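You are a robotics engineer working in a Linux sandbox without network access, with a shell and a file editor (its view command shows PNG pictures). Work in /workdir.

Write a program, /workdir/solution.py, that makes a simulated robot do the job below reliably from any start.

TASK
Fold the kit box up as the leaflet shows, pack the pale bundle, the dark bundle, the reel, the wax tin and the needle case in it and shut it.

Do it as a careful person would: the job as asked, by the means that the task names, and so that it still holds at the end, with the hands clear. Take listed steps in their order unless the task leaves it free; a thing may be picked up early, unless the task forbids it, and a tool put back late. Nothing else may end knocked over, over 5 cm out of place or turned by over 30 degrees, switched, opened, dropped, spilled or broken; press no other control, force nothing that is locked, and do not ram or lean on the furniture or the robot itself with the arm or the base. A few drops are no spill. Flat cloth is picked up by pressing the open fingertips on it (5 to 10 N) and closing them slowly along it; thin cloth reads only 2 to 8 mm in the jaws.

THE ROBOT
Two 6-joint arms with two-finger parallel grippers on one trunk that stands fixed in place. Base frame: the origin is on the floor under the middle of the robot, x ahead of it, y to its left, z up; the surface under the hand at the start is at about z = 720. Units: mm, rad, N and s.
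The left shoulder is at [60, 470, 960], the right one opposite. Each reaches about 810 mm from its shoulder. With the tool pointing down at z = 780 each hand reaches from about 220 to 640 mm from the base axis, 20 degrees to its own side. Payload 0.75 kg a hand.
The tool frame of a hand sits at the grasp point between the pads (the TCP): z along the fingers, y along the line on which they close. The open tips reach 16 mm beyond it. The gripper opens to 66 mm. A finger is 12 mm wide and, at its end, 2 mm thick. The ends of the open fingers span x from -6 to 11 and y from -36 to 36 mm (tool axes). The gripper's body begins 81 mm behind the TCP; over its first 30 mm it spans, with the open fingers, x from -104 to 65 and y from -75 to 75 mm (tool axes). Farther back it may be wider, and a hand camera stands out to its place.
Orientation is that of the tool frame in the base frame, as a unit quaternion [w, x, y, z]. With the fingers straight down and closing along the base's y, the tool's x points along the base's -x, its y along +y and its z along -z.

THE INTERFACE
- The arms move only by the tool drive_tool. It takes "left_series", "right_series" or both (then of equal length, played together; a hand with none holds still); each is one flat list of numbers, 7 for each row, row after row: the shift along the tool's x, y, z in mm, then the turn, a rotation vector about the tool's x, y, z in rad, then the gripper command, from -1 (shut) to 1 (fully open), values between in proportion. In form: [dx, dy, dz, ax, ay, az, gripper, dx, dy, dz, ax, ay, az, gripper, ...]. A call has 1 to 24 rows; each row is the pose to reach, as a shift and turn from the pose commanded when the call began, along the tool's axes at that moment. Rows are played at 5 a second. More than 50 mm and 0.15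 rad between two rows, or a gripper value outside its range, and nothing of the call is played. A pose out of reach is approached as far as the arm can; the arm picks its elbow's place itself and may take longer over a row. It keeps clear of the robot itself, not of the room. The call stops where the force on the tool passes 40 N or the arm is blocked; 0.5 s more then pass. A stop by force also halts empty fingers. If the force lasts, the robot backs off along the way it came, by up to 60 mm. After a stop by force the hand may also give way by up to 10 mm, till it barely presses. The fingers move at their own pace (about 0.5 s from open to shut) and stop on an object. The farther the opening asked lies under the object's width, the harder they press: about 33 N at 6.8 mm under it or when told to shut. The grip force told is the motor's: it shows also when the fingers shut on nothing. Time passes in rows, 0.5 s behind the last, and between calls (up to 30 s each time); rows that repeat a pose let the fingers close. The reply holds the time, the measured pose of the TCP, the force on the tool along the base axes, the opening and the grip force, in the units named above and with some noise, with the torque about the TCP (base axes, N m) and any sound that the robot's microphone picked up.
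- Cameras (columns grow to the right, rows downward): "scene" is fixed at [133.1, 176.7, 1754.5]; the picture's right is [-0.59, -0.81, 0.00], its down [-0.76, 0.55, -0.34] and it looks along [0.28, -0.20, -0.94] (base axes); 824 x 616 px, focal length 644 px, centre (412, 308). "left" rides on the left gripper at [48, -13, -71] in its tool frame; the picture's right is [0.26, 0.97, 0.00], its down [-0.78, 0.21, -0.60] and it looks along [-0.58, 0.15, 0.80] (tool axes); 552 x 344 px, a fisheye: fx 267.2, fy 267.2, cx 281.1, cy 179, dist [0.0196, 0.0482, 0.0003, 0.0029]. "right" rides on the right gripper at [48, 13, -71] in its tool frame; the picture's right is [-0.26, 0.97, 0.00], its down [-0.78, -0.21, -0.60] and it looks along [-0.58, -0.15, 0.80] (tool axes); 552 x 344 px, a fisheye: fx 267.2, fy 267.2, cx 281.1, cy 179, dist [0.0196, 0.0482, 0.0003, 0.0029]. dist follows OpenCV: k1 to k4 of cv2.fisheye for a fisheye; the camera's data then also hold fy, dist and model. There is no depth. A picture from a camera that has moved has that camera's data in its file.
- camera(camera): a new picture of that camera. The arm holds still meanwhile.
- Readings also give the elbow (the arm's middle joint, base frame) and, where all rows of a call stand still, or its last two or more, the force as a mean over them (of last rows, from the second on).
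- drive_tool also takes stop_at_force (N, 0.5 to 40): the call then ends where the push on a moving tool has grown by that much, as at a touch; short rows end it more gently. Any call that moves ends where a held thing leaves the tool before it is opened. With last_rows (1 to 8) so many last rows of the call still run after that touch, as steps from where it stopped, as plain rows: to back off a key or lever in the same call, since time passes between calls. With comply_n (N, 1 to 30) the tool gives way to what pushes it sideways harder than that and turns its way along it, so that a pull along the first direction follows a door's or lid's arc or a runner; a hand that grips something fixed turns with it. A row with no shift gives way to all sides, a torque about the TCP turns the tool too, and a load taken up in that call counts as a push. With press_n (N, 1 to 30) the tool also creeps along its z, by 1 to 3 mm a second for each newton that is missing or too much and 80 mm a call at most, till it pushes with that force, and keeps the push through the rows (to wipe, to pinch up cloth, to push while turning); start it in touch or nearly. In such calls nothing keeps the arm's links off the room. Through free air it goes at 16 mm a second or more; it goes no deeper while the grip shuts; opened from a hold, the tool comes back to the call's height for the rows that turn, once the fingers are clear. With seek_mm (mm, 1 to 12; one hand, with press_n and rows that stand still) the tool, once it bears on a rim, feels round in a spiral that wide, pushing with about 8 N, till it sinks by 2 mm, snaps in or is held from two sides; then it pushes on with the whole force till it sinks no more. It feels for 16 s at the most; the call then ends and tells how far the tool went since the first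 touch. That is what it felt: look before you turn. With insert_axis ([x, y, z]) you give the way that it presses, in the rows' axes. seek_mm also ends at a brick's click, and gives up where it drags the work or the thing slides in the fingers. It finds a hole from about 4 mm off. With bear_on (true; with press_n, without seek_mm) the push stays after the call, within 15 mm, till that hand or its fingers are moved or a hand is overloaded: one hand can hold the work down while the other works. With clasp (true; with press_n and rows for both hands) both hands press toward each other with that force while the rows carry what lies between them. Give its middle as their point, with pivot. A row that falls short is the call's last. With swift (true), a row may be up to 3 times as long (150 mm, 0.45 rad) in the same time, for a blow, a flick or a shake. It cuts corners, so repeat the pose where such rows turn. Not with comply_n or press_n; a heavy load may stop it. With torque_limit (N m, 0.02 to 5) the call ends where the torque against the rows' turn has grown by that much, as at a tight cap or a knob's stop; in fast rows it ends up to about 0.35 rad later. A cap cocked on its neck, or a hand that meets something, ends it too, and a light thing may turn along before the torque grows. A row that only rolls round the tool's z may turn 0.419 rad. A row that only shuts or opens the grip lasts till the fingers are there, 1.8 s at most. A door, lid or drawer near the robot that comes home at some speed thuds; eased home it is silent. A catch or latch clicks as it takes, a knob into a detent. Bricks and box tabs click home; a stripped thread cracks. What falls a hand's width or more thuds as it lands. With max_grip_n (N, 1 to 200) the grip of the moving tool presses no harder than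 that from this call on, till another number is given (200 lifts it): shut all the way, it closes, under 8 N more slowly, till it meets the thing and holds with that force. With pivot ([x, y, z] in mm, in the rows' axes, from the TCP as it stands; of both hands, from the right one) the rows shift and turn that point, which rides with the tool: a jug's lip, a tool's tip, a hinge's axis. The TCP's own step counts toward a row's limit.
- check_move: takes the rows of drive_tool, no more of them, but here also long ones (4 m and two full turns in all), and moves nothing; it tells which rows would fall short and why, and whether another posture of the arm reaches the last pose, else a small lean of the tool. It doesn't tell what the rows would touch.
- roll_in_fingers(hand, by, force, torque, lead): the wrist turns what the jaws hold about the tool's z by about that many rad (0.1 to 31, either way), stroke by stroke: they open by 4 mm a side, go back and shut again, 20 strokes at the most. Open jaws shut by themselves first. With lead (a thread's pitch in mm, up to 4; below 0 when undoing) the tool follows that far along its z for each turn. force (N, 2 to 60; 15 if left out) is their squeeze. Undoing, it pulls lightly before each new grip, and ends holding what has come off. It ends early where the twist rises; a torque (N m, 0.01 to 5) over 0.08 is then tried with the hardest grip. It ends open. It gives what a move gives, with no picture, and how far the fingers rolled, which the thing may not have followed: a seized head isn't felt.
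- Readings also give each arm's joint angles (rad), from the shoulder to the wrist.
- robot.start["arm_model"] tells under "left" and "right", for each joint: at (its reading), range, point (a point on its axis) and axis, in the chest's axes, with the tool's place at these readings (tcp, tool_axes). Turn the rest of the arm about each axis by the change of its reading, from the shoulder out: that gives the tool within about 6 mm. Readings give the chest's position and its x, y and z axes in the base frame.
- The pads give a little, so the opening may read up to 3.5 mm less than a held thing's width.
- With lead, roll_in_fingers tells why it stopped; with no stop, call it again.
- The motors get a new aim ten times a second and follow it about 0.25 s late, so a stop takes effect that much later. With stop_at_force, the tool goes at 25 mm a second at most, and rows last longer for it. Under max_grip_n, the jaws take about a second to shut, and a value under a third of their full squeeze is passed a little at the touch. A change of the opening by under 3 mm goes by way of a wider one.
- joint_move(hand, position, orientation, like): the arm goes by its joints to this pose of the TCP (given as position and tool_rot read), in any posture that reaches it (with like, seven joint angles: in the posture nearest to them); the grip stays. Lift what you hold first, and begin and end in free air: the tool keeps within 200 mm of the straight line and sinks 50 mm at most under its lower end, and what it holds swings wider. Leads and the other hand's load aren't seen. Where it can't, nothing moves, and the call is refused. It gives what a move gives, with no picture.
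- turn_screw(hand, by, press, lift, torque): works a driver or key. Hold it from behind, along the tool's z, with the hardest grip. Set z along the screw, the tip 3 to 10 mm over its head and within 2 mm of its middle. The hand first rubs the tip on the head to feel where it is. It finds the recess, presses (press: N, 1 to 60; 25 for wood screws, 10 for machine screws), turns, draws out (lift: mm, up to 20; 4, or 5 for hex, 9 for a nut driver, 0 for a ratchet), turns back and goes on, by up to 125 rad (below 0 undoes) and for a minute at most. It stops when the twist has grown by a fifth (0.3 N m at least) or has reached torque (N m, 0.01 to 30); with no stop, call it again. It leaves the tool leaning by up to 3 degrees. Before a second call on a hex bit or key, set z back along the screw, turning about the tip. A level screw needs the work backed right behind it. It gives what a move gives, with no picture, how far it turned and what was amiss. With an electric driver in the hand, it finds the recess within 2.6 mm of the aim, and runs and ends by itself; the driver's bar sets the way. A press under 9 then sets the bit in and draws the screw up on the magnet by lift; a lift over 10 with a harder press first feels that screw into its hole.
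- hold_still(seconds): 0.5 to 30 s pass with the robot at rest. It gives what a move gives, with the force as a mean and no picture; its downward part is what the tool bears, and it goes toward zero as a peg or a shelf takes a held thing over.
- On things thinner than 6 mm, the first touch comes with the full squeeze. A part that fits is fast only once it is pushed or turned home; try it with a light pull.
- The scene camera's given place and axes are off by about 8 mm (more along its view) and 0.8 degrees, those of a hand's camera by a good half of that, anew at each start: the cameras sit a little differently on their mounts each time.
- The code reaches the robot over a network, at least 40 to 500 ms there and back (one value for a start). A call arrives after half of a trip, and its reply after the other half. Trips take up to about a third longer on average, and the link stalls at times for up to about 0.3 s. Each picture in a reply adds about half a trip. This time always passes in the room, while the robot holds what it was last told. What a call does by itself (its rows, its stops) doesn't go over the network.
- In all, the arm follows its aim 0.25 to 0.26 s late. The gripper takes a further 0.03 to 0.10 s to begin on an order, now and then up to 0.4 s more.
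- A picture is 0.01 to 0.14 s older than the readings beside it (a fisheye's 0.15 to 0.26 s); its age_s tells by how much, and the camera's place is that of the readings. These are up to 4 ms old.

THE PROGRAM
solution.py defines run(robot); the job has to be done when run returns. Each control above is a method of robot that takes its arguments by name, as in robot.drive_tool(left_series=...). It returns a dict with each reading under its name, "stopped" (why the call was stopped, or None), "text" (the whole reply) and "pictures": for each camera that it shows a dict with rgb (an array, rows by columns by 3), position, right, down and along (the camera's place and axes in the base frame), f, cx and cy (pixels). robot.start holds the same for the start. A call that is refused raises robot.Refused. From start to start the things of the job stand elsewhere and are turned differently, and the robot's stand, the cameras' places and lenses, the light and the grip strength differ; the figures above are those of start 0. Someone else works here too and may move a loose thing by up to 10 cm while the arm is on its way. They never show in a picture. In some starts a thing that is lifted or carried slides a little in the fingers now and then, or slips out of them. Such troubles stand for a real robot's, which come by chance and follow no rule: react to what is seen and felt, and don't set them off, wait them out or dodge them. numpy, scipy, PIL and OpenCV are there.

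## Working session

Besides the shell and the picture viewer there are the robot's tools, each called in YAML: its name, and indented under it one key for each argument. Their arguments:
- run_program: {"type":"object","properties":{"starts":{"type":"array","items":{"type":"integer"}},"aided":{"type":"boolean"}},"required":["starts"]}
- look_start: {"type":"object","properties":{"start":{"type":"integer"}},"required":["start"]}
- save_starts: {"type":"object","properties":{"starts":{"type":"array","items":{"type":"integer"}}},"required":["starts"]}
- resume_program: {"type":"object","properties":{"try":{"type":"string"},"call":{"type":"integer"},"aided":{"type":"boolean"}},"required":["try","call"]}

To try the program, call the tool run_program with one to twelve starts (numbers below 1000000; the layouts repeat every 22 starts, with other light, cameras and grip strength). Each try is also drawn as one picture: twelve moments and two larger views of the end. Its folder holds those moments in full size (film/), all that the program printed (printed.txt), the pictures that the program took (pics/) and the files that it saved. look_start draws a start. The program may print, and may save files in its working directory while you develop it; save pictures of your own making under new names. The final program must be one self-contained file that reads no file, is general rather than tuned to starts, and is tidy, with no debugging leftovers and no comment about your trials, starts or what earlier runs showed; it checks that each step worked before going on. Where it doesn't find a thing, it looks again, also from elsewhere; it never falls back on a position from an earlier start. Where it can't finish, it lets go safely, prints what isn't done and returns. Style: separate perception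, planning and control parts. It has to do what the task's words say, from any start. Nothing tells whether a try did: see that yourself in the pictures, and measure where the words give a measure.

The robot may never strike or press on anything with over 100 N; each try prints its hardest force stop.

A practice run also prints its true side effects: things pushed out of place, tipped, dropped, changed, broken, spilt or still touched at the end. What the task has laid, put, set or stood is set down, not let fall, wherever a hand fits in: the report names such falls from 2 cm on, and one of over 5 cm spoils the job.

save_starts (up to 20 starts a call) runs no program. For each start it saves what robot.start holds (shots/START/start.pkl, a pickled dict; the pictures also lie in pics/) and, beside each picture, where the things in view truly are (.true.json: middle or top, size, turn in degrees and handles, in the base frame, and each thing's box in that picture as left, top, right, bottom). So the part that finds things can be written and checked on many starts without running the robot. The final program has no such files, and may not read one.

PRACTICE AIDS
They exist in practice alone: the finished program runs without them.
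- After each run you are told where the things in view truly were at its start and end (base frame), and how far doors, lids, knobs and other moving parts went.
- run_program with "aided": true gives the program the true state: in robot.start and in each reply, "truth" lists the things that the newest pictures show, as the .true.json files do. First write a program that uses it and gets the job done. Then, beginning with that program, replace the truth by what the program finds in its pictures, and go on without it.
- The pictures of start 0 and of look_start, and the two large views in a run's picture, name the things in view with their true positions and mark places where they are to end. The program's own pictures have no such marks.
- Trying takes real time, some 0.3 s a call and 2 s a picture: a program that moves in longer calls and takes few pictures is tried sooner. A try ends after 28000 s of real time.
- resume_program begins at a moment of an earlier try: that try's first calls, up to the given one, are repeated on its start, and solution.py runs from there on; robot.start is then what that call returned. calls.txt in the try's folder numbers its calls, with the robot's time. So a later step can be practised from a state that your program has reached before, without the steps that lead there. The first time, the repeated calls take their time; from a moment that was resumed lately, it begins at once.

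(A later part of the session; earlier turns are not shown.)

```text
truly, at the start (base frame, mm): kit box middle [475.0, -52.0, 721.0], turned 24.0 degrees; pale bundle middle [389.0, 328.0, 732.0], turned 11.0 degrees; kit box inside top [474.0, -51.0, 723.0], turned 24.0 degrees; dark bundle middle [582.0, 304.0, 732.0], turned -165.0 degrees; reel middle [395.0, -303.0, 732.0], turned -8.0 degrees; wax tin middle [578.0, -300.0, 730.0], turned 66.0 degrees; needle case middle [624.0, -420.0, 729.0], turned -153.0 degrees; kit box left lid wing middle [295.0, 110.0, 721.0], turned to 0.0 degrees (shut 90.0, open 0.0); kit box left back ear middle [331.0, 5.0, 721.0], turned to 0.0 degrees (shut 90.0, open 0.0); kit box back wall middle [429.0, 50.0, 721.0], turned to -0.0 degrees (shut 90.0, open 0.0); kit box lid middle [384.0, 147.0, 721.0], turned to 0.0 degrees (shut 90.0, open 0.0); kit box left front ear middle [424.0, -199.0, 721.0], turned to -0.0 degrees (shut 90.0, open 0.0); kit box lid flap middle [342.0, 241.0, 721.0], turned to 0.0 degrees (shut 90.0, open 0.0); kit box left side middle [378.0, -97.0, 721.0], turned to -0.0 degrees (shut 90.0, open 0.0); kit box right lid wing middle [471.0, 191.0, 721.0], turned to 0.0 degrees (shut 90.0, open 0.0); kit box right back ear middle [526.0, 94.0, 721.0], turned to 0.0 degrees (shut 90.0, open 0.0)
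truly, at the end (base frame, mm): kit box middle [384.0, -59.0, 721.0], turned -2.0 degrees; kit box inside top [384.0, -57.0, 723.0], turned -2.0 degrees; kit box wall top middle [381.0, -142.0, 773.0], turned to 88.9 degrees (shut 90.0, open 0.0); kit box front wall middle [381.0, -146.0, 747.0], turned to 89.4 degrees (shut 90.0, open 0.0); kit box inner wall middle [381.0, -139.0, 747.0], turned to 90.3 degrees (shut 90.0, open 0.0); gift tray middle [450.0, 585.0, 734.0], turned -90.0 degrees; pale slat middle [463.0, -606.0, 748.0], turned -90.0 degrees; pale slat middle [463.0, -658.0, 748.0], turned -89.0 degrees; kit box lid middle [384.0, -53.0, 769.0], turned to 93.9 degrees (shut 90.0, open 0.0); kit box left side middle [302.0, -56.0, 747.0], turned to 89.6 degrees (shut 90.0, open 0.0); kit box left lid wing middle [310.0, -52.0, 749.0], turned to 96.9 degrees (shut 90.0, open 0.0); kit box left back ear middle [334.0, 26.0, 747.0], turned to 90.5 degrees (shut 90.0, open 0.0); kit box back wall middle [387.0, 28.0, 747.0], turned to 88.5 degrees (shut 90.0, open 0.0); kit box right lid wing middle [458.0, -58.0, 750.0], turned to 99.5 degrees (shut 90.0, open 0.0); kit box right side middle [466.0, -62.0, 747.0], turned to 89.6 degrees (shut 90.0, open 0.0); pale slat middle [463.0, -710.0, 748.0], turned -92.0 degrees
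truly, parts that move: kit box left lid wing turns from 90 (shut) to 0 (open) degrees: 0 at the start, 0 to 165 on the way, 96.9 at the end; kit box left back ear turns from 90 (shut) to 0 (open) degrees: 0 at the start, -23.3 to 172 on the way, 90.5 at the end; kit box back wall turns from 90 (shut) to 0 (open) degrees: -0 at the start, -0.7 to 90.7 on the way, 88.5 at the end; kit box lid turns from 90 (shut) to 0 (open) degrees: 0 at the start, -1.3 to 93.9 on the way, 93.9 at the end; kit box left front ear turns from 90 (shut) to 0 (open) degrees: -0 at the start, -23.4 to 166.3 on the way, 89.6 at the end; kit box lid flap turns from 90 (shut) to 0 (open) degrees: 0 at the start, 0 to 112 on the way, 86 at the end; kit box left side turns from 90 (shut) to 0 (open) degrees: -0 at the start, -0 to 144.6 on the way, 89.6 at the end; kit box right lid wing turns from 90 (shut) to 0 (open) degrees: 0 at the start, 0 to 169.9 on the way, 99.5 at the end
Setback (bring the card within reach): a move was cut short: stopped in row 15 (left hand): the force on the tool passed its limit at 40 N (the readings are from after the stop); the commanded pose is now the measured one
Setback (pack the dark bundle): the dark bundle is not in the jaws

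start 140: the program ran to its end; ended at 2120 s after 1113 calls; force stops 0; side effects: none; picture: runs/043_start140/film.png
truly, at the start (base frame, mm): kit box middle [409.0, 28.0, 722.0], turned 28.0 degrees; pale bundle middle [406.0, 515.0, 732.0], turned 154.0 degrees; kit box inside top [408.0, 29.0, 723.0], turned 28.0 degrees; dark bundle middle [456.0, 402.0, 732.0], turned 76.0 degrees; reel middle [312.0, -204.0, 732.0], turned 7.0 degrees; wax tin middle [556.0, -225.0, 730.0], turned 81.0 degrees; needle case middle [424.0, -249.0, 729.0], turned -127.0 degrees; kit box lid middle [305.0, 221.0, 722.0], turned to 0.0 degrees (shut 90.0, open 0.0); kit box right lid wing middle [389.0, 270.0, 722.0], turned to -0.0 degrees (shut 90.0, open 0.0); kit box back wall middle [356.0, 127.0, 722.0], turned to -0.0 degrees (shut 90.0, open 0.0); kit box right back ear middle [450.0, 177.0, 722.0], turned to -0.0 degrees (shut 90.0, open 0.0); kit box left front ear middle [368.0, -122.0, 722.0], turned to -0.0 degrees (shut 90.0, open 0.0); kit box lid flap middle [257.0, 311.0, 722.0], turned to -0.0 degrees (shut 90.0, open 0.0); kit box left lid wing middle [218.0, 178.0, 722.0], turned to -0.0 degrees (shut 90.0, open 0.0); kit box left side middle [315.0, -23.0, 722.0], turned to -0.0 degrees (shut 90.0, open 0.0); kit box left back ear middle [262.0, 76.0, 722.0], turned to -0.0 degrees (shut 90.0, open 0.0)
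truly, at the end (base frame, mm): kit box middle [379.0, -53.0, 721.0], turned -1.0 degrees; kit box inside top [379.0, -51.0, 723.0], turned -1.0 degrees; pale slat middle [463.0, -506.0, 748.0], turned -90.0 degrees; pale slat middle [463.0, -558.0, 748.0], turned -89.0 degrees; kit box wall top middle [377.0, -137.0, 773.0], turned to 88.8 degrees (shut 90.0, open 0.0); kit box front wall middle [377.0, -140.0, 747.0], turned to 89.4 degrees (shut 90.0, open 0.0); kit box inner wall middle [378.0, -133.0, 747.0], turned to 90.4 degrees (shut 90.0, open 0.0); pale slat middle [463.0, -610.0, 748.0], turned -92.0 degrees; dark slat middle [635.0, -506.0, 748.0], turned -88.0 degrees; kit box lid middle [380.0, -46.0, 769.0], turned to 94.4 degrees (shut 90.0, open 0.0); kit box left side middle [298.0, -51.0, 747.0], turned to 89.9 degrees (shut 90.0, open 0.0); kit box left lid wing middle [305.0, -47.0, 749.0], turned to 96.8 degrees (shut 90.0, open 0.0); gift tray middle [450.0, 685.0, 734.0], turned -90.0 degrees; kit box left back ear middle [328.0, 31.0, 747.0], turned to 90.0 degrees (shut 90.0, open 0.0); kit box back wall middle [381.0, 34.0, 747.0], turned to 87.9 degrees (shut 90.0, open 0.0); dark slat middle [635.0, -558.0, 748.0], turned -90.0 degrees
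truly, parts that move: kit box lid turns from 90 (shut) to 0 (open) degrees: 0 at the start, -1.3 to 94.4 on the way, 94.4 at the end; kit box right lid wing turns from 90 (shut) to 0 (open) degrees: -0 at the start, -0 to 172 on the way, 100.6 at the end; kit box back wall turns from 90 (shut) to 0 (open) degrees: -0 at the start, -0.2 to 90.6 on the way, 87.9 at the end; kit box right back ear turns from 90 (shut) to 0 (open) degrees: -0 at the start, -18.3 to 172 on the way, 89.9 at the end; kit box left front ear turns from 90 (shut) to 0 (open) degrees: -0 at the start, -59.7 to 165.5 on the way, 89.6 at the end; kit box lid flap turns from 90 (shut) to 0 (open) degrees: -0 at the start, -0 to 112.2 on the way, 85.4 at the end; kit box left lid wing turns from 90 (shut) to 0 (open) degrees: -0 at the start, -0 to 165.6 on the way, 96.8 at the end; kit box left side turns from 90 (shut) to 0 (open) degrees: -0 at the start, -0 to 155.1 on the way, 89.9 at the end
Setback (fold back ear -1): a move was cut short: stopped in row 5 (left hand): the held thing left the tool; the commanded pose is now the measured one

start 141: the program ran to its end; ended at 2406 s after 1227 calls; force stops 0; side effects: none; picture: runs/043_start141/film.png
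truly, at the start (base frame, mm): kit box middle [353.0, -118.0, 722.0], turned -9.0 degrees; pale bundle middle [599.0, 337.0, 732.0], turned -78.0 degrees; kit box inside top [354.0, -117.0, 723.0], turned -9.0 degrees; dark bundle middle [566.0, 121.0, 732.0], turned -5.0 degrees; reel middle [579.0, -467.0, 732.0], turned 12.0 degrees; wax tin middle [577.0, -384.0, 730.0], turned -7.0 degrees; needle case middle [416.0, -492.0, 729.0], turned -44.0 degrees; kit box inner wall middle [326.0, -286.0, 722.0], turned to -0.0 degrees (shut 90.0, open 0.0); kit box wall top middle [331.0, -258.0, 722.0], turned to -0.0 degrees (shut 90.0, open 0.0); kit box front wall middle [335.0, -229.0, 722.0], turned to -0.0 degrees (shut 90.0, open 0.0); kit box right front ear middle [441.0, -246.0, 722.0], turned to -0.0 degrees (shut 90.0, open 0.0); kit box left front ear middle [230.0, -212.0, 722.0], turned to -0.0 degrees (shut 90.0, open 0.0); kit box left back ear middle [266.0, 9.0, 722.0], turned to -0.0 degrees (shut 90.0, open 0.0); kit box right side middle [459.0, -135.0, 722.0], turned to -0.0 degrees (shut 90.0, open 0.0); kit box left lid wing middle [293.0, 117.0, 722.0], turned to -0.0 degrees (shut 90.0, open 0.0); kit box back wall middle [371.0, -7.0, 722.0], turned to -0.0 degrees (shut 90.0, open 0.0)
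truly, at the end (base frame, mm): kit box middle [415.0, -52.0, 721.0], turned -5.0 degrees; pale bundle middle [463.0, -33.0, 735.0], turned 177.0 degrees; kit box inside top [415.0, -50.0, 723.0], turned -5.0 degrees; dark bundle middle [372.0, -22.0, 735.0], turned -6.0 degrees; reel middle [444.0, -88.0, 735.0], turned 46.0 degrees; wax tin middle [382.0, -77.0, 733.0], turned 33.0 degrees; needle case middle [417.0, -24.0, 732.0], turned 85.0 degrees; gift tray middle [450.0, 485.0, 734.0], turned -90.0 degrees; kit box wall top middle [407.0, -135.0, 773.0], turned to 89.1 degrees (shut 90.0, open 0.0); kit box front wall middle [407.0, -138.0, 747.0], turned to 89.4 degrees (shut 90.0, open 0.0); kit box inner wall middle [408.0, -131.0, 747.0], turned to 90.1 degrees (shut 90.0, open 0.0); kit box lid middle [424.0, 43.0, 841.0], turned to 53.0 degrees (shut 90.0, open 0.0); kit box left lid wing middle [344.0, 30.0, 838.0], turned to 87.9 degrees (shut 90.0, open 0.0); kit box left side middle [333.0, -45.0, 747.0], turned to 89.2 degrees (shut 90.0, open 0.0); kit box lid flap middle [420.0, 7.0, 935.0], turned to 26.4 degrees (shut 90.0, open 0.0); pale slat middle [463.0, -706.0, 748.0], turned -90.0 degrees
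truly, parts that move: kit box inner wall turns from 90 (shut) to 0 (open) degrees: -0 at the start, -0 to 108.9 on the way, 90.1 at the end; kit box wall top turns from 90 (shut) to 0 (open) degrees: -0 at the start, -0 to 97.2 on the way, 89.1 at the end; kit box front wall turns from 90 (shut) to 0 (open) degrees: -0 at the start, -0 to 90.7 on the way, 89.4 at the end; kit box right front ear turns from 90 (shut) to 0 (open) degrees: -0 at the start, -15.8 to 165.1 on the way, 89.6 at the end; kit box left front ear turns from 90 (shut) to 0 (open) degrees: -0 at the start, -30.2 to 165.9 on the way, 89.6 at the end; kit box left back ear turns from 90 (shut) to 0 (open) degrees: -0 at the start, -30.2 to 172 on the way, 99 at the end; kit box right side turns from 90 (shut) to 0 (open) degrees: -0 at the start, -0 to 142 on the way, 89.8 at the end; kit box left lid wing turns from 90 (shut) to 0 (open) degrees: -0 at the start, -0 to 162.8 on the way, 87.9 at the end
Setback (fold back ear +1): a move was cut short: stopped in row 11 (left hand): the held thing left the tool; the commanded pose is now the measured one
Setback (pack the reel): the reel is not in the jaws
Setback (shut the lid): the lid does not rise freely
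Setback (shut the lid): the lid does not rise freely
Setback (pack the dark bundle): the dark bundle is out of reach
Setback (pack the wax tin): the wax tin is not in the jaws
Setback (shut the lid): the lid does not rise freely

start 142: the program ran to its end; ended at 2151 s after 1052 calls; force stops 1, the hardest at 40 N; side effects: none; picture: runs/043_start142/film.png
truly, at the start (base frame, mm): kit box middle [455.0, -10.0, 722.0], turned 22.0 degrees; pale bundle middle [590.0, 184.0, 732.0], turned 34.0 degrees; kit box inside top [454.0, -8.0, 723.0], turned 22.0 degrees; dark bundle middle [572.0, 327.0, 732.0], turned -18.0 degrees; reel middle [695.0, -396.0, 732.0], turned 131.0 degrees; wax tin middle [375.0, -395.0, 730.0], turned -15.0 degrees; needle case middle [537.0, -303.0, 729.0], turned -127.0 degrees; kit box left back ear middle [313.0, 53.0, 722.0], turned to -0.0 degrees (shut 90.0, open 0.0); kit box back wall middle [412.0, 94.0, 722.0], turned to -0.0 degrees (shut 90.0, open 0.0); kit box left side middle [355.0, -50.0, 722.0], turned to -0.0 degrees (shut 90.0, open 0.0); kit box left lid wing middle [280.0, 159.0, 722.0], turned to -0.0 degrees (shut 90.0, open 0.0); kit box lid middle [371.0, 193.0, 722.0], turned to 0.0 degrees (shut 90.0, open 0.0); kit box right back ear middle [511.0, 134.0, 722.0], turned to -0.0 degrees (shut 90.0, open 0.0); kit box right lid wing middle [460.0, 233.0, 722.0], turned to -0.0 degrees (shut 90.0, open 0.0); kit box right side middle [554.0, 31.0, 722.0], turned to -0.0 degrees (shut 90.0, open 0.0); kit box left front ear middle [398.0, -154.0, 722.0], turned to -0.0 degrees (shut 90.0, open 0.0)
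truly, at the end (base frame, mm): kit box middle [360.0, -122.0, 722.0], turned -12.0 degrees; pale bundle middle [590.0, 184.0, 732.0], turned 34.0 degrees; kit box inside top [360.0, -120.0, 723.0], turned -12.0 degrees; dark bundle middle [572.0, 327.0, 732.0], turned -18.0 degrees; reel middle [695.0, -396.0, 732.0], turned 131.0 degrees; wax tin middle [375.0, -395.0, 730.0], turned -15.0 degrees; needle case middle [537.0, -303.0, 729.0], turned -127.0 degrees; kit box wall top middle [343.0, -204.0, 773.0], turned to 89.8 degrees (shut 90.0, open 0.0); kit box front wall middle [342.0, -207.0, 747.0], turned to 89.4 degrees (shut 90.0, open 0.0); kit box right front ear middle [395.0, -214.0, 747.0], turned to 89.6 degrees (shut 90.0, open 0.0); gift tray middle [450.0, 485.0, 734.0], turned -90.0 degrees; kit box inner wall middle [344.0, -200.0, 747.0], turned to 89.4 degrees (shut 90.0, open 0.0); kit box lid flap middle [425.0, 193.0, 722.0], turned to 0.1 degrees (shut 90.0, open 0.0); kit box right side middle [440.0, -139.0, 747.0], turned to 89.2 degrees (shut 90.0, open 0.0); kit box left side middle [280.0, -105.0, 747.0], turned to 90.0 degrees (shut 90.0, open 0.0); kit box left lid wing middle [310.0, 116.0, 722.0], turned to 1.0 degrees (shut 90.0, open 0.0)
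truly, parts that move: kit box left back ear turns from 90 (shut) to 0 (open) degrees: -0 at the start, -35.3 to 172 on the way, 97.7 at the end; kit box back wall turns from 90 (shut) to 0 (open) degrees: -0 at the start, -1.4 to 0.3 on the way, -0 at the end; kit box left side turns from 90 (shut) to 0 (open) degrees: -0 at the start, -0 to 148.6 on the way, 90 at the end; kit box left lid wing turns from 90 (shut) to 0 (open) degrees: -0 at the start, -0 to 1 on the way, 1 at the end; kit box lid turns from 90 (shut) to 0 (open) degrees: 0 at the start, -0.3 to 0.1 on the way, 0 at the end; kit box right back ear turns from 90 (shut) to 0 (open) degrees: -0 at the start, -14.7 to 172 on the way, 97.5 at the end; kit box right lid wing turns from 90 (shut) to 0 (open) degrees: -0 at the start, -0 to 0.4 on the way, 0.4 at the end; kit box right side turns from 90 (shut) to 0 (open) degrees: -0 at the start, -0 to 141.7 on the way, 89.2 at the end
Setback (bring the card within reach): a move was cut short: stopped in row 4 (left hand): the force on the tool passed its limit at 40 N (the readings are from after the stop); the commanded pose is now the measured one
Setback (fold wing -1): the card's edge did not come up
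Setback (fold wing -1): the card's edge did not come up
Setback (fold wing -1): the card's edge did not come up

start 144: the program ran to its end; ended at 2807 s after 1334 calls; force stops 1, the hardest at 40 N; side effects: none; picture: runs/043_start144/film.png
truly, at the start (base frame, mm): kit box middle [459.0, -46.0, 721.0], turned -7.0 degrees; pale bundle middle [339.0, 330.0, 732.0], turned -134.0 degrees; kit box inside top [459.0, -44.0, 723.0], turned -7.0 degrees; dark bundle middle [512.0, 343.0, 732.0], turned 125.0 degrees; reel middle [617.0, -240.0, 732.0], turned 106.0 degrees; wax tin middle [440.0, -348.0, 730.0], turned -41.0 degrees; needle case middle [711.0, -336.0, 729.0], turned -16.0 degrees; kit box left front ear middle [339.0, -145.0, 721.0], turned to -0.0 degrees (shut 90.0, open 0.0); kit box inner wall middle [439.0, -214.0, 721.0], turned to -0.0 degrees (shut 90.0, open 0.0); kit box wall top middle [442.0, -186.0, 721.0], turned to -0.0 degrees (shut 90.0, open 0.0); kit box front wall middle [445.0, -157.0, 721.0], turned to -0.0 degrees (shut 90.0, open 0.0); kit box left back ear middle [366.0, 78.0, 721.0], turned to 0.0 degrees (shut 90.0, open 0.0); kit box left lid wing middle [389.0, 187.0, 721.0], turned to 0.0 degrees (shut 90.0, open 0.0); kit box left side middle [352.0, -33.0, 721.0], turned to -0.0 degrees (shut 90.0, open 0.0); kit box back wall middle [472.0, 66.0, 721.0], turned to -0.0 degrees (shut 90.0, open 0.0); kit box right front ear middle [552.0, -170.0, 721.0], turned to -0.0 degrees (shut 90.0, open 0.0)
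truly, at the end (base frame, mm): kit box middle [381.0, -51.0, 721.0], turned 1.0 degrees; kit box inside top [381.0, -49.0, 723.0], turned 1.0 degrees; pale slat middle [463.0, -556.0, 748.0], turned -90.0 degrees; kit box wall top middle [383.0, -134.0, 773.0], turned to 90.2 degrees (shut 90.0, open 0.0); kit box front wall middle [383.0, -137.0, 747.0], turned to 89.4 degrees (shut 90.0, open 0.0); kit box inner wall middle [383.0, -130.0, 747.0], turned to 89.0 degrees (shut 90.0, open 0.0); pale slat middle [463.0, -608.0, 748.0], turned -89.0 degrees; gift tray middle [450.0, 635.0, 734.0], turned -90.0 degrees; pale slat middle [463.0, -660.0, 748.0], turned -92.0 degrees; kit box lid middle [381.0, -44.0, 769.0], turned to 94.6 degrees (shut 90.0, open 0.0); kit box left side middle [300.0, -52.0, 747.0], turned to 89.9 degrees (shut 90.0, open 0.0); kit box left lid wing middle [306.0, -48.0, 749.0], turned to 95.6 degrees (shut 90.0, open 0.0); kit box back wall middle [379.0, 37.0, 747.0], turned to 87.7 degrees (shut 90.0, open 0.0); kit box left back ear middle [326.0, 32.0, 747.0], turned to 89.5 degrees (shut 90.0, open 0.0); dark slat middle [635.0, -556.0, 748.0], turned -88.0 degrees; kit box right side middle [463.0, -49.0, 747.0], turned to 89.6 degrees (shut 90.0, open 0.0)
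truly, parts that move: kit box left front ear turns from 90 (shut) to 0 (open) degrees: -0 at the start, -60 to 166.3 on the way, 89.6 at the end; kit box inner wall turns from 90 (shut) to 0 (open) degrees: -0 at the start, -0.3 to 108.8 on the way, 89 at the end; kit box wall top turns from 90 (shut) to 0 (open) degrees: -0 at the start, -0.3 to 97.6 on the way, 90.2 at the end; kit box front wall turns from 90 (shut) to 0 (open) degrees: -0 at the start, -0 to 90.6 on the way, 89.4 at the end; kit box left back ear turns from 90 (shut) to 0 (open) degrees: 0 at the start, -59.9 to 172 on the way, 89.5 at the end; kit box left lid wing turns from 90 (shut) to 0 (open) degrees: 0 at the start, 0 to 163 on the way, 95.6 at the end; kit box left side turns from 90 (shut) to 0 (open) degrees: -0 at the start, -0 to 155.2 on the way, 89.9 at the end; kit box back wall turns from 90 (shut) to 0 (open) degrees: -0 at the start, -0.9 to 90.8 on the way, 87.7 at the end
Setback (bring the card within reach): a move was cut short: stopped in row 11 (left hand): the force on the tool passed its limit at 40 N (the readings are from after the stop); the commanded pose is now the measured one
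Setback (fold wing -1): the card's edge did not come up
Setback (fold wing -1): the card's edge did not come up

start 146: the program ran to its end; ended at 2086 s after 1132 calls; force stops 1, the hardest at 40 N; side effects: none; picture: runs/043_start146/film.png
truly, at the start (base frame, mm): kit box middle [382.0, 19.0, 721.0], turned -12.0 degrees; pale bundle middle [553.0, 502.0, 732.0], turned -164.0 degrees; kit box inside top [383.0, 20.0, 723.0], turned -12.0 degrees; dark bundle middle [305.0, 445.0, 732.0], turned 53.0 degrees; reel middle [526.0, -275.0, 732.0], turned 86.0 degrees; wax tin middle [336.0, -232.0, 730.0], turned 107.0 degrees; needle case middle [420.0, -246.0, 729.0], turned -31.0 degrees; kit box wall top middle [352.0, -119.0, 721.0], turned to -0.0 degrees (shut 90.0, open 0.0); kit box front wall middle [358.0, -91.0, 721.0], turned to -0.0 degrees (shut 90.0, open 0.0); kit box inner wall middle [346.0, -147.0, 721.0], turned to -0.0 degrees (shut 90.0, open 0.0); kit box left front ear middle [254.0, -69.0, 721.0], turned to -0.0 degrees (shut 90.0, open 0.0); kit box right front ear middle [463.0, -114.0, 721.0], turned to -0.0 degrees (shut 90.0, open 0.0); kit box back wall middle [406.0, 128.0, 721.0], turned to -0.0 degrees (shut 90.0, open 0.0); kit box lid middle [429.0, 233.0, 721.0], turned to 0.0 degrees (shut 90.0, open 0.0); kit box left lid wing middle [335.0, 257.0, 721.0], turned to 0.0 degrees (shut 90.0, open 0.0); kit box left side middle [277.0, 41.0, 721.0], turned to -0.0 degrees (shut 90.0, open 0.0)
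truly, at the end (base frame, mm): kit box middle [378.0, -48.0, 721.0], turned -2.0 degrees; kit box inside top [378.0, -46.0, 723.0], turned -2.0 degrees; pale slat middle [413.0, -506.0, 748.0], turned -90.0 degrees; pale slat middle [413.0, -558.0, 748.0], turned -89.0 degrees; kit box wall top middle [375.0, -131.0, 773.0], turned to 90.4 degrees (shut 90.0, open 0.0); pale slat middle [413.0, -610.0, 748.0], turned -92.0 degrees; kit box front wall middle [375.0, -134.0, 747.0], turned to 89.4 degrees (shut 90.0, open 0.0); kit box inner wall middle [375.0, -127.0, 747.0], turned to 88.8 degrees (shut 90.0, open 0.0); kit box lid flap middle [375.0, -123.0, 745.0], turned to 85.1 degrees (shut 90.0, open 0.0); dark slat middle [585.0, -506.0, 748.0], turned -88.0 degrees; dark slat middle [585.0, -558.0, 748.0], turned -90.0 degrees; gift tray middle [400.0, 685.0, 734.0], turned -90.0 degrees; kit box lid middle [378.0, -41.0, 769.0], turned to 94.6 degrees (shut 90.0, open 0.0); kit box left side middle [296.0, -45.0, 747.0], turned to 89.8 degrees (shut 90.0, open 0.0); kit box left lid wing middle [302.0, -41.0, 749.0], turned to 95.0 degrees (shut 90.0, open 0.0); kit box left back ear middle [327.0, 37.0, 747.0], turned to 89.7 degrees (shut 90.0, open 0.0)
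truly, parts that move: kit box wall top turns from 90 (shut) to 0 (open) degrees: -0 at the start, -0.7 to 97.4 on the way, 90.4 at the end; kit box front wall turns from 90 (shut) to 0 (open) degrees: -0 at the start, -0 to 90.5 on the way, 89.4 at the end; kit box inner wall turns from 90 (shut) to 0 (open) degrees: -0 at the start, -0.8 to 109.1 on the way, 88.8 at the end; kit box left front ear turns from 90 (shut) to 0 (open) degrees: -0 at the start, -53.2 to 164.5 on the way, 89.6 at the end; kit box right front ear turns from 90 (shut) to 0 (open) degrees: -0 at the start, -28.3 to 165.2 on the way, 89.6 at the end; kit box back wall turns from 90 (shut) to 0 (open) degrees: -0 at the start, -0.5 to 90.8 on the way, 87.7 at the end; kit box lid turns from 90 (shut) to 0 (open) degrees: 0 at the start, -0.3 to 94.6 on the way, 94.6 at the end; kit box left lid wing turns from 90 (shut) to 0 (open) degrees: 0 at the start, 0 to 162.3 on the way, 95 at the end
Setback (fold wing -1): a move was cut short: stopped in row 1 (left hand): the force on the tool passed its limit at 40 N (the readings are from after the stop); the commanded pose is now the measured one

start 149: the program ran to its end; ended at 2400 s after 1230 calls; force stops 0; side effects: none; picture: runs/043_start149/film.png
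truly, at the start (base frame, mm): kit box middle [417.0, -19.0, 722.0], turned 147.0 degrees; pale bundle middle [469.0, 228.0, 732.0], turned -74.0 degrees; kit box inside top [416.0, -21.0, 723.0], turned 147.0 degrees; dark bundle middle [461.0, 298.0, 732.0], turned 136.0 degrees; reel middle [475.0, -337.0, 732.0], turned -74.0 degrees; wax tin middle [694.0, -339.0, 730.0], turned -137.0 degrees; needle case middle [584.0, -345.0, 729.0], turned -53.0 degrees; kit box left lid wing middle [376.0, -259.0, 722.0], turned to -0.0 degrees (shut 90.0, open 0.0); kit box lid middle [297.0, -203.0, 722.0], turned to 0.0 degrees (shut 90.0, open 0.0); kit box left back ear middle [445.0, -171.0, 722.0], turned to -0.0 degrees (shut 90.0, open 0.0); kit box back wall middle [356.0, -113.0, 722.0], turned to -0.0 degrees (shut 90.0, open 0.0); kit box right front ear middle [389.0, 133.0, 722.0], turned to -0.0 degrees (shut 90.0, open 0.0); kit box right side middle [328.0, 39.0, 722.0], turned to -0.0 degrees (shut 90.0, open 0.0); kit box lid flap middle [241.0, -288.0, 722.0], turned to -0.0 degrees (shut 90.0, open 0.0); kit box front wall middle [479.0, 75.0, 722.0], turned to -0.0 degrees (shut 90.0, open 0.0); kit box right lid wing middle [214.0, -152.0, 722.0], turned to -0.0 degrees (shut 90.0, open 0.0)
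truly, at the end (base frame, mm): kit box middle [384.0, 55.0, 721.0], turned -180.0 degrees; kit box inside top [384.0, 54.0, 723.0], turned -180.0 degrees; gift tray middle [450.0, 485.0, 734.0], turned -90.0 degrees; kit box wall top middle [384.0, 139.0, 773.0], turned to 90.4 degrees (shut 90.0, open 0.0); kit box front wall middle [384.0, 142.0, 747.0], turned to 89.4 degrees (shut 90.0, open 0.0); kit box inner wall middle [384.0, 135.0, 747.0], turned to 88.8 degrees (shut 90.0, open 0.0); kit box lid flap middle [384.0, 131.0, 745.0], turned to 85.1 degrees (shut 90.0, open 0.0); kit box lid middle [384.0, 48.0, 769.0], turned to 94.6 degrees (shut 90.0, open 0.0); kit box right side middle [303.0, 55.0, 747.0], turned to 90.0 degrees (shut 90.0, open 0.0); kit box right lid wing middle [309.0, 51.0, 749.0], turned to 95.2 degrees (shut 90.0, open 0.0); kit box back wall middle [384.0, -32.0, 747.0], turned to 87.7 degrees (shut 90.0, open 0.0); kit box right back ear middle [331.0, -28.0, 747.0], turned to 89.5 degrees (shut 90.0, open 0.0); kit box left side middle [466.0, 55.0, 747.0], turned to 89.6 degrees (shut 90.0, open 0.0); kit box left lid wing middle [460.0, 51.0, 749.0], turned to 94.9 degrees (shut 90.0, open 0.0); pale slat middle [463.0, -706.0, 748.0], turned -90.0 degrees
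truly, parts that move: kit box left lid wing turns from 90 (shut) to 0 (open) degrees: -0 at the start, -0 to 165.2 on the way, 94.9 at the end; kit box lid turns from 90 (shut) to 0 (open) degrees: 0 at the start, -1.3 to 94.6 on the way, 94.6 at the end; kit box left back ear turns from 90 (shut) to 0 (open) degrees: -0 at the start, -25.2 to 172 on the way, 89.5 at the end; kit box back wall turns from 90 (shut) to 0 (open) degrees: -0 at the start, -0.4 to 90.8 on the way, 87.7 at the end; kit box right front ear turns from 90 (shut) to 0 (open) degrees: -0 at the start, -59.9 to 166.4 on the way, 89.6 at the end; kit box right side turns from 90 (shut) to 0 (open) degrees: -0 at the start, -0 to 155.2 on the way, 90 at the end; kit box lid flap turns from 90 (shut) to 0 (open) degrees: -0 at the start, -0 to 112 on the way, 85.1 at the end; kit box front wall turns from 90 (shut) to 0 (open) degrees: -0 at the start, -0 to 90.6 on the way, 89.4 at the end

start 150: the program ran to its end; ended at 1815 s after 1047 calls; force stops 0; side effects: none; picture: runs/043_start150/film.png
truly, at the start (base frame, mm): kit box middle [465.0, -100.0, 721.0], turned -3.0 degrees; pale bundle middle [586.0, 299.0, 732.0], turned -19.0 degrees; kit box inside top [465.0, -98.0, 723.0], turned -3.0 degrees; dark bundle middle [437.0, 289.0, 732.0], turned -81.0 degrees; reel middle [645.0, -357.0, 732.0], turned -29.0 degrees; wax tin middle [450.0, -421.0, 730.0], turned -131.0 degrees; needle case middle [368.0, -326.0, 729.0], turned -17.0 degrees; kit box left lid wing middle [380.0, 127.0, 721.0], turned to 0.0 degrees (shut 90.0, open 0.0); kit box left back ear middle [364.0, 17.0, 721.0], turned to 0.0 degrees (shut 90.0, open 0.0); kit box lid middle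 [476.0, 119.0, 721.0], turned to 0.0 degrees (shut 90.0, open 0.0); kit box inner wall middle [457.0, -269.0, 721.0], turned to -0.0 degrees (shut 90.0, open 0.0); kit box back wall middle [471.0, 12.0, 721.0], turned to -0.0 degrees (shut 90.0, open 0.0); kit box wall top middle [458.0, -241.0, 721.0], turned to -0.0 degrees (shut 90.0, open 0.0); kit box left front ear middle [353.0, -207.0, 721.0], turned to -0.0 degrees (shut 90.0, open 0.0); kit box front wall middle [460.0, -212.0, 721.0], turned to -0.0 degrees (shut 90.0, open 0.0); kit box left side middle [358.0, -94.0, 721.0], turned to -0.0 degrees (shut 90.0, open 0.0)
truly, at the end (base frame, mm): kit box middle [385.0, -48.0, 721.0], turned -1.0 degrees; kit box inside top [385.0, -46.0, 723.0], turned -1.0 degrees; kit box wall top middle [384.0, -131.0, 772.0], turned to 90.6 degrees (shut 90.0, open 0.0); kit box front wall middle [384.0, -135.0, 747.0], turned to 89.4 degrees (shut 90.0, open 0.0); gift tray middle [500.0, 535.0, 734.0], turned -90.0 degrees; kit box inner wall middle [384.0, -128.0, 747.0], turned to 88.6 degrees (shut 90.0, open 0.0); kit box lid flap middle [384.0, -123.0, 745.0], turned to 85.1 degrees (shut 90.0, open 0.0); kit box lid middle [385.0, -41.0, 769.0], turned to 94.6 degrees (shut 90.0, open 0.0); kit box left side middle [303.0, -47.0, 747.0], turned to 89.8 degrees (shut 90.0, open 0.0); kit box left lid wing middle [309.0, -43.0, 749.0], turned to 93.7 degrees (shut 90.0, open 0.0); pale slat middle [513.0, -656.0, 748.0], turned -90.0 degrees; kit box left back ear middle [332.0, 36.0, 747.0], turned to 89.5 degrees (shut 90.0, open 0.0); kit box back wall middle [385.0, 40.0, 747.0], turned to 87.7 degrees (shut 90.0, open 0.0); kit box right side middle [466.0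, -49.0, 747.0], turned to 89.6 degrees (shut 90.0, open 0.0); kit box right lid wing middle [458.0, -44.0, 749.0], turned to 99.1 degrees (shut 90.0, open 0.0); pale slat middle [513.0, -708.0, 748.0], turned -89.0 degrees
truly, parts that move: kit box left lid wing turns from 90 (shut) to 0 (open) degrees: 0 at the start, 0 to 160.8 on the way, 93.7 at the end; kit box left back ear turns from 90 (shut) to 0 (open) degrees: 0 at the start, -40.3 to 170 on the way, 89.5 at the end; kit box lid turns from 90 (shut) to 0 (open) degrees: 0 at the start, -1.4 to 94.6 on the way, 94.6 at the end; kit box inner wall turns from 90 (shut) to 0 (open) degrees: -0 at the start, -0.1 to 108.8 on the way, 88.6 at the end; kit box back wall turns from 90 (shut) to 0 (open) degrees: -0 at the start, -1.6 to 90.6 on the way, 87.7 at the end; kit box wall top turns from 90 (shut) to 0 (open) degrees: -0 at the start, -0 to 97.5 on the way, 90.6 at the end; kit box left front ear turns from 90 (shut) to 0 (open) degrees: -0 at the start, -40.3 to 166 on the way, 89.6 at the end; kit box front wall turns from 90 (shut) to 0 (open) degrees: -0 at the start, -0 to 90.5 on the way, 89.4 at the end
Setback (fold back ear -1): a move was cut short: stopped in row 7 (left hand): the held thing left the tool; the commanded pose is now the measured one

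start 152: the program ran to its end; ended at 2098 s after 1119 calls; force stops 0; side effects: none; picture: runs/043_start152/film.png
truly, at the start (base frame, mm): kit box middle [424.0, -121.0, 721.0], turned 26.0 degrees; pale bundle middle [628.0, 285.0, 732.0], turned -25.0 degrees; kit box inside top [423.0, -120.0, 723.0], turned 26.0 degrees; dark bundle middle [485.0, 248.0, 732.0], turned -174.0 degrees; reel middle [401.0, -381.0, 732.0], turned 156.0 degrees; wax tin middle [292.0, -435.0, 730.0], turned 83.0 degrees; needle case middle [386.0, -477.0, 729.0], turned -121.0 degrees; kit box back wall middle [375.0, -20.0, 721.0], turned to -0.0 degrees (shut 90.0, open 0.0); kit box lid middle [328.0, 76.0, 721.0], turned to 0.0 degrees (shut 90.0, open 0.0); kit box left front ear middle [376.0, -269.0, 721.0], turned to -0.0 degrees (shut 90.0, open 0.0); kit box left back ear middle [279.0, -67.0, 721.0], turned to 0.0 degrees (shut 90.0, open 0.0); kit box inner wall middle [498.0, -274.0, 721.0], turned to -0.0 degrees (shut 90.0, open 0.0); kit box left lid wing middle [240.0, 37.0, 721.0], turned to 0.0 degrees (shut 90.0, open 0.0); kit box right back ear middle [471.0, 26.0, 721.0], turned to 0.0 degrees (shut 90.0, open 0.0); kit box wall top middle [485.0, -248.0, 721.0], turned to -0.0 degrees (shut 90.0, open 0.0); kit box right lid wing middle [414.0, 121.0, 721.0], turned to 0.0 degrees (shut 90.0, open 0.0)
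truly, at the end (base frame, mm): kit box middle [380.0, -54.0, 721.0], turned -2.0 degrees; kit box inside top [380.0, -52.0, 723.0], turned -2.0 degrees; gift tray middle [450.0, 535.0, 734.0], turned -90.0 degrees; kit box wall top middle [377.0, -138.0, 773.0], turned to 89.7 degrees (shut 90.0, open 0.0); kit box front wall middle [377.0, -141.0, 747.0], turned to 89.4 degrees (shut 90.0, open 0.0); kit box inner wall middle [377.0, -134.0, 747.0], turned to 89.5 degrees (shut 90.0, open 0.0); kit box lid flap middle [377.0, -129.0, 745.0], turned to 85.6 degrees (shut 90.0, open 0.0); pale slat middle [463.0, -656.0, 748.0], turned -90.0 degrees; kit box lid middle [380.0, -47.0, 769.0], turned to 94.2 degrees (shut 90.0, open 0.0); kit box left side middle [298.0, -51.0, 747.0], turned to 89.8 degrees (shut 90.0, open 0.0); kit box left lid wing middle [304.0, -47.0, 749.0], turned to 94.0 degrees (shut 90.0, open 0.0); kit box back wall middle [383.0, 33.0, 747.0], turned to 88.1 degrees (shut 90.0, open 0.0); pale slat middle [463.0, -708.0, 748.0], turned -89.0 degrees; kit box right side middle [461.0, -57.0, 747.0], turned to 89.6 degrees (shut 90.0, open 0.0); kit box right lid wing middle [454.0, -53.0, 749.0], turned to 98.1 degrees (shut 90.0, open 0.0); pale slat middle [463.0, -760.0, 748.0], turned -92.0 degrees
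truly, parts that move: kit box back wall turns from 90 (shut) to 0 (open) degrees: -0 at the start, -0.3 to 90.8 on the way, 88.1 at the end; kit box lid turns from 90 (shut) to 0 (open) degrees: 0 at the start, -1.4 to 94.2 on the way, 94.2 at the end; kit box left front ear turns from 90 (shut) to 0 (open) degrees: -0 at the start, -58.3 to 164.6 on the way, 89.6 at the end; kit box left back ear turns from 90 (shut) to 0 (open) degrees: 0 at the start, -58.3 to 172 on the way, 90 at the end; kit box inner wall turns from 90 (shut) to 0 (open) degrees: -0 at the start, -0 to 109.2 on the way, 89.5 at the end; kit box left lid wing turns from 90 (shut) to 0 (open) degrees: 0 at the start, 0 to 161 on the way, 94 at the end; kit box right back ear turns from 90 (shut) to 0 (open) degrees: 0 at the start, -27.8 to 172 on the way, 90.4 at the end; kit box wall top turns from 90 (shut) to 0 (open) degrees: -0 at the start, -0 to 97.2 on the way, 89.7 at the end
Setback (pack the wax tin): the wax tin is not in the jaws
```

```bash
cd /workdir; cat runs/043_start136/log.txt | cut -c1-330 | head -12; echo; awk '/== fold wing -1 1/{p=1} p' runs/043_start133/log.txt | cut -c1-150 | head -26; for s in 133 135 137 140 141 142 144 146 149 150 152; do echo -n "$s: "; awk '/^==/{printf "| %s ", ($3=="wing"||$3=="side"?$3 $4:($4=="flap"||$4=="front"?$4:""))} /glance/{printf "g"}' runs/043_start$s/log.txt | sed 's/|  //g'; echo; done
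```

```text
== find the flat card 1 t=0 #0
   !! 36 drive_tool ["left hand out of reach, approached as far as the arm can: row 11 (row 11: the arm would meet the robot's body; short by 15.0 mm and 0.052 rad)"]
>> Setback (find the flat card): a move was cut short: out of reach
    _back_off  l [-106.    70.3   86.1] lag [-0.   0.3  4.7] F [  0 -13  -6] w 65.9 #37 
    _back_off  l [-124.8   93.4  148.4] lag [ 1.7 -0.2  7.5] F [-1 -6 -5] w 65.9 #38 
== find the flat card 2 t=82 #43
   !! 84 drive_tool ["left hand out of reach, approached as far as the arm can: row 11 (row 11: the arm would meet the robot's body; short by 15.0 mm and 0.052 rad)"]
>> Setback (find the flat card): a move was cut short: out of reach
   !! 85 drive_tool ["left hand out of reach, approached as far as the arm can: row 1 (row 1: the arm would meet the robot's body; short by 26.0 mm and 0.035 rad)"]
   !! refused 88 joint_move it found no way there; nothing moved
== find the flat card 3 t=166 #90
   !! 133 drive_tool ["left hand out of reach, approached as far as the arm can: row 11 (row 11: the arm would meet the robot's body; short by 20.0 mm and 0.07 rad)"]

== fold wing -1 1 t=1192 #663
    team 27/10 gap 42 cpu 8
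    press      r [ 44.9 203.2   6.1] lag [-0.1 -1.8  0.5] F [-3 -3 11] w 0.0 #670 
    press      r [ 43.9 201.9   5.7] lag [-0.9 -1.3 -0.1] F [ 5  9 20] w 0.0 #671 
    left Style(lean=10, flip=-1) holder lean 37.0 [ 44.9 203.2   5.8]
    catch_edge l [-94.5 241.3   3.7] lag [-0.7  1.  -0.6] F [-4  7 15] w 65.7 | H [-0.9 -1.4 -0.1] #678 
    catch_edge l [-87.6 243.8   3.8] lag [5.4 2.5 0.1] F [-12   6   9] w 66.0 | H [-1.  -1.8 -0.1] #679 
    catch_edge l [-58.4 252.1  35. ] lag [18.8  8.3  1.8] F [ 0  0 -8] w 65.7 | H [-1.4 -2.7 -0. ] #680 
    catch_edge l [-96.2 239.2  35.7] lag [ 1.6 -1.1  1.4] F [ 6 -7 -5] w 65.7 | H [-1.3 -2.6 -0.1] #681 
  glance t=1229 #683 [ 395.3 -127.1   -1.4] 
    catch_edge l [-95.5 242.6   3.5] lag [-1.7  2.3 -0.7] F [-5  7 16] w 66.0 | H [-1.2 -2.6 -0.2] #684 
    catch_edge l [-85.7 246.2   3.8] lag [8.3 3.6 0.2] F [-8  1  6] w 66.0 | H [-1.  -2.9 -0. ] #685 
    catch_edge l [-56.  254.8  34.6] lag [19.3  8.6  1.5] F [ 0  1 -6] w 65.7 | H [-1.  -2.9 -0. ] #686 
    catch_edge l [-97.5 238.7  34.4] lag [ 0.3 -1.6  0.1] F [ 6 -7 -6] w 65.7 | H [-0.9 -2.7 -0.1] #687 
  glance t=1237 #689 [ 394.4 -127.    -1.9] 
    catch_edge l [-96.3 241.9   3.5] lag [-2.5  1.6 -0.7] F [-3  3 16] w 66.0 | H [-0.9 -2.5 -0.2] #690 
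    catch_edge l [-88.7 244.5   3.7] lag [6.1 2.7 0.1] F [-11   5  15] w 66.0 | H [-1.  -2.6 -0.1] #691 
    catch_edge l [-59.6 252.3  34.7] lag [18.8  7.8  1.7] F [ 1  0 -6] w 65.7 | H [-0.9 -2.5 -0.1] #692 
    catch_edge l [-97.6 239.5  35.1] lag [ 0.2 -0.9  0.8] F [ 6 -8 -6] w 65.7 | H [-0.8 -2.4 -0.1] #693 
  glance t=1245 #695 [ 393.7 -126.7   -2.2] 
    catch_edge l [-95.9 242.    3.6] lag [-2.1  1.6 -0.7] F [-5  6 17] w 66.0 | H [-0.6 -2.3 -0.2] #696 
    catch_edge l [-95.4 242.3   3.6] lag [-1.   0.3  0. ] F [-13   6  19] w 66.0 | H [-0.5 -2.5 -0.3] #697 
    catch_edge l [-85.6 246.2   4.1] lag [8.3 4.  0.4] F [-12   4   7] w 66.0 | H [-0.5 -2.9 -0.1] #698 
    catch_edge l [-57.4 254.   35.2] lag [17.8  7.8  1.8] F [ 0  0 -6] w 65.7 | H [-0.6 -2.9  0. ] #699 
    catch_edge l [-97.9 241.3  34.8] lag [-0.1  0.9  0.5] F [ 7 -7 -5] w 65.7 | H [-0.5 -2.7 -0.1] #700 
  glance t=1253 #702 [ 392.8 -126.3   -2.6] 
133: | side+1 gg| side-1 ggg| front gg| front | wing-1 ggggg| wing-1 ggggg| wing-1 ggggg| wing-1 ggggg
135: | side+1 g| side-1 ggg| front gg| front | wing-1 ggggg| wing-1 g| wing+1 g| flap g
137: | side+1 g| side-1 gg| front gg| front | wing-1 gg| wing+1 g| flap g
140: | side+1 g| side-1 gg| front gg| front | wing-1 gg| wing+1 g| flap g
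141: | side+1 g| side-1 gg| front gg| front | wing-1 gg| wing+1 g| flap g
142: | side+1 gg| side-1 ggggg| front g| front | wing-1 ggggg| wing-1 ggggg| wing-1 ggggg
144: | side+1 gg| side-1 ggg| front gg| front | wing-1 ggggg| wing-1 ggggg| wing-1 ggg| wing+1 g| flap g
146: | side+1 g| side-1 gg| front gg| front | wing-1 g| wing-1 g| wing+1 g| flap g
149: | side-1 g| side+1 gg| front gg| front | wing-1 gg| wing+1 g| flap g
150: | side+1 g| side-1 g| front g| front | wing-1 g| wing+1 g| flap gg
152: | side+1 g| side-1 gg| front g| front | wing-1 ggg| wing+1 g| flap g
```

```bash
cd /workdir; awk '/== raise the back wall 1/{p=1} p' runs/043_start141/log.txt | grep -v 'carry  ' | cut -c1-175 | head -62
```

```text
== raise the back wall 1 t=1623 #790
    team 31/39 gap 77 cpu 6
    press      r [-1.  -1.   3.3] lag [-1.  -1.  -0.2] F [-7 -9 14] w 0.0 #796 
    press      r [-1.1 -1.   3.1] lag [-0.1  0.   0.1] F [-3 -2 22] w 0.0 #797 
    left Style(lean=-5, flip=1) holder lean 12.0 [-1. -1.  3.]
    lift_lid   l [  7.  310.1  18.7] lag [ 2.3 -1.3  0.2] F [-1  1  3] w 1.8 | H [-0.1 -0.   0.1] #802 flap=58
    lift_lid   l [  6.5 290.8  88.6] lag [ 1.8 -0.7  0.7] F [ 2 -2 -7] w 1.8 | H [-0.2 -0.   0.1] #804 flap=64
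    lift_lid   l [  5.8 233.9 170.6] lag [ 1.   0.5 -0.1] F [-4  6 -4] w 1.8 | H [-0.5  0.1  0.1] #806 back=36
    lift_lid   l [  5.6 167.5 214.5] lag [ 0.9  2.8 -0.9] F [-7 11 -4] w 1.8 | H [-0.6  0.   0. ] #808 flap=42 back=57
    lift_lid   l [  5.7 139.3 224.8] lag [ 1.   2.9 -0.4] F [-8 14 -5] w 1.8 | H [-0.5  0.1  0.1] #810 flap=35 back=65
    lift_lid   l [  4.9 232.7 172.2] lag [ 0.2 -0.7  1.5] F [ 10 -10  -2] w 1.8 | H [-0.5  0.2  0.1] #812 flap=57
    lift_lid   l [  4.8 233.2 171.9] lag [ 0.1 -0.2  1.2] F [0 0 0] w 49.8 | H [-0.5  0.1  0.1] #814 
## t=1690 #827 [381.9 -46.2  -0.1] front=89 ridge=90 inner=90 back=18 flap=54 sL=89 feL=90 beL=98 wL=96 sR=89 feR=90 beR=101 wR=99
== pack the pale bundle 1 t=1690 #827
  thing pale bundle [609.2 331.9  11.6] 0.0
    left ease 5 lean 15 width 25 [609.2 331.9  11.6] -> [420.   -4.3 269.9]
  thing pale bundle [419.8  -2.8 -90.4] 3.0 local [37.9 43.5]
== pack the dark bundle 1 t=1728 #845
  thing dark bundle [301.4 356.  240.6] 0.0
    left ease 7 lean 0 width 25 [301.4 356.  240.6] -> [344.   -4.2  89.9]
  thing dark bundle [343.8  -3.3  89.6] 3.0 local [-38.1  42.9]
== pack the reel 1 t=1764 #862
  thing reel [ 583.5 -472.    11.6] 0.0
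    right ease 13 lean 15 width 48 [ 583.5 -472.    60. ] -> [414.9 -75.3 314.9]
>> Setback (pack the reel): the reel is not in the jaws
    _back_off  r [ 203.4 -426.1    8.9] lag [ 0.5 -0.6 -0. ] F [ 7 -1 -8] w 24.0 #874 
    _back_off  r [ 197.3 -437.   133. ] lag [ 0.2 -1.3 -0.6] F [ 0  0 -6] w 24.0 #875 
== find the reel 1 t=1794 #876
  thing pale bundle [419.8  -2.8 -90.4] 3.0 local [37.9 43.5]
  thing dark bundle [343.8  -3.3  89.6] 3.0 local [-38.1  42.9]
  thing reel [ 515.5 -468.5   14.6] 0.0
  thing wax tin [ 582.1 -389.    -7.4] 0.0
  thing needle case [ 420.4 -495.8  -44.4] 0.0
== pack the reel 2 t=1847 #900
  thing reel [ 515.5 -468.5   14.6] 0.0
    right ease 13 lean 15 width 48 [ 515.5 -468.5  100. ] -> [414.9 -75.3 134.9]
  thing reel [416.3 -75.8  51.6] 3.0 local [ 34.5 -29.5]
== pack the wax tin 1 t=1892 #922
  thing wax tin [ 582.1 -389.    -7.4] 0.0
    right ease 13 lean 0 width 46 [ 582.1 -389.     0. ] -> [352.9 -71.2 404.9]
  thing wax tin [353.3 -72.3  38.6] 3.0 local [-28.5 -26.2]
== pack the needle case 1 t=1937 #941
  thing needle case [ 420.4 -495.8  -44.4] 0.0
    right ease 1 lean 0 width 22 [ 420.4 -495.8  -44.4] -> [381.9 -15.2  89.9]
  thing needle case [381.7 -15.5  90.6] 3.0 local [-0.2 30.7]
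== shut the lid 1 t=1978 #962
    press      r [ -0.4 -81.7  56.2] lag [-0.4  1.4  2.5] F [-7 -7 20] w 0.0 #967 
    press      r [ -0.  -81.5  56. ] lag [0.4 0.3 0.1] F [-7 -6 28] w 0.0 #968 
    shut_lid   l [ -0.7 286.3  17.2] lag [-0.7 -1.3  0.1] F [-5  2  5] w 0.0 | H [0.6 0.7 0.1] #973 lid=-1 back=19
    shut_lid   l [ -0.7 274.7  57.1] lag [-0.7 -1.8  1.8] F [ 4 -1 -8] w 0.0 | H [0.7 0.7 0.1] #976 lid=-0 back=26
    shut_lid   l [ -0.9 248.6 104.9] lag [-0.9 -0.8  1. ] F [ 0  0 -7] w 0.0 | H [0.8 0.8 0. ] #979 lid=2 back=38
    shut_lid   l [ -1.3 207.7 146.4] lag [-1.3 -1.4  1.5] F [ 1  1 -7] w 0.0 | H [ 0.9  0.7 -0.1] #982 lid=6 back=52
    shut_lid   l [ -2.9 150.1 173. ] lag [-2.9 -1.3  0. ] F [-7  5  1] w 0.0 | H [ 0.9  0.8 -0.1] #985 lid=9 back=67
    shut_lid   l [ -2.3 101.4 170.5] lag [-2.3 -1.4 -0.5] F [-6  6  1] w 0.0 | H [ 1.   0.8 -0.1] #988 lid=9 back=82
    shut_lid   l [ -2.   60.5 157.2] lag [-2.  -1.4  0.8] F [-7  7  1] w 0.0 | H [ 1.   0.8 -0.1] #991 lid=16 back=91
    shut_lid   l [ -1.8  39.7 137.3] lag [-1.8 -1.   0.4] F [-5  8  3] w 0.0 | H [ 1.2  0.8 -0.1] #994 back=91
    shut_lid   l [ -1.8  28.5 117.3] lag [-1.8 -1.   0.9] F [-6  6  4] w 0.0 | H [ 1.2  0.8 -0.1] #997 lid=43 back=91
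    shut_lid   l [ -1.6  19.4 104.7] lag [-1.6 -0.9  0.6] F [-6  7  2] w 0.0 | H [ 1.3  0.9 -0.1] #1000 lid=53 back=91
    shut_lid   r [   1.5 -126.7   62.9] lag [ 1.5  1.4 -0.8] F [ 7  4 -7] w 0.0 | H [-1.8 -1.3  0.1] #1003 lid=53 back=91
    shut_lid   l [-2.1  8.1 83.3] lag [-2.1 -0.3  0.2] F [-7  7  4] w 0.0 #1006 lid=70 back=91
    _tuck_flap r [  -1.1 -121.6   58.5] lag [-1.1 -0.3 -1. ] F [-6 -5  2] w 0.0 | H [-2.1 -0.4 -0.2] #1009 lid=70 back=91
    _tuck_flap r [  -1.8 -102.9   58.3] lag [-1.8  0.4 -1.2] F [-7 -6  3] w 0.0 | H [-1.9 -0.8 -0.6] #1015 lid=70 back=91
```

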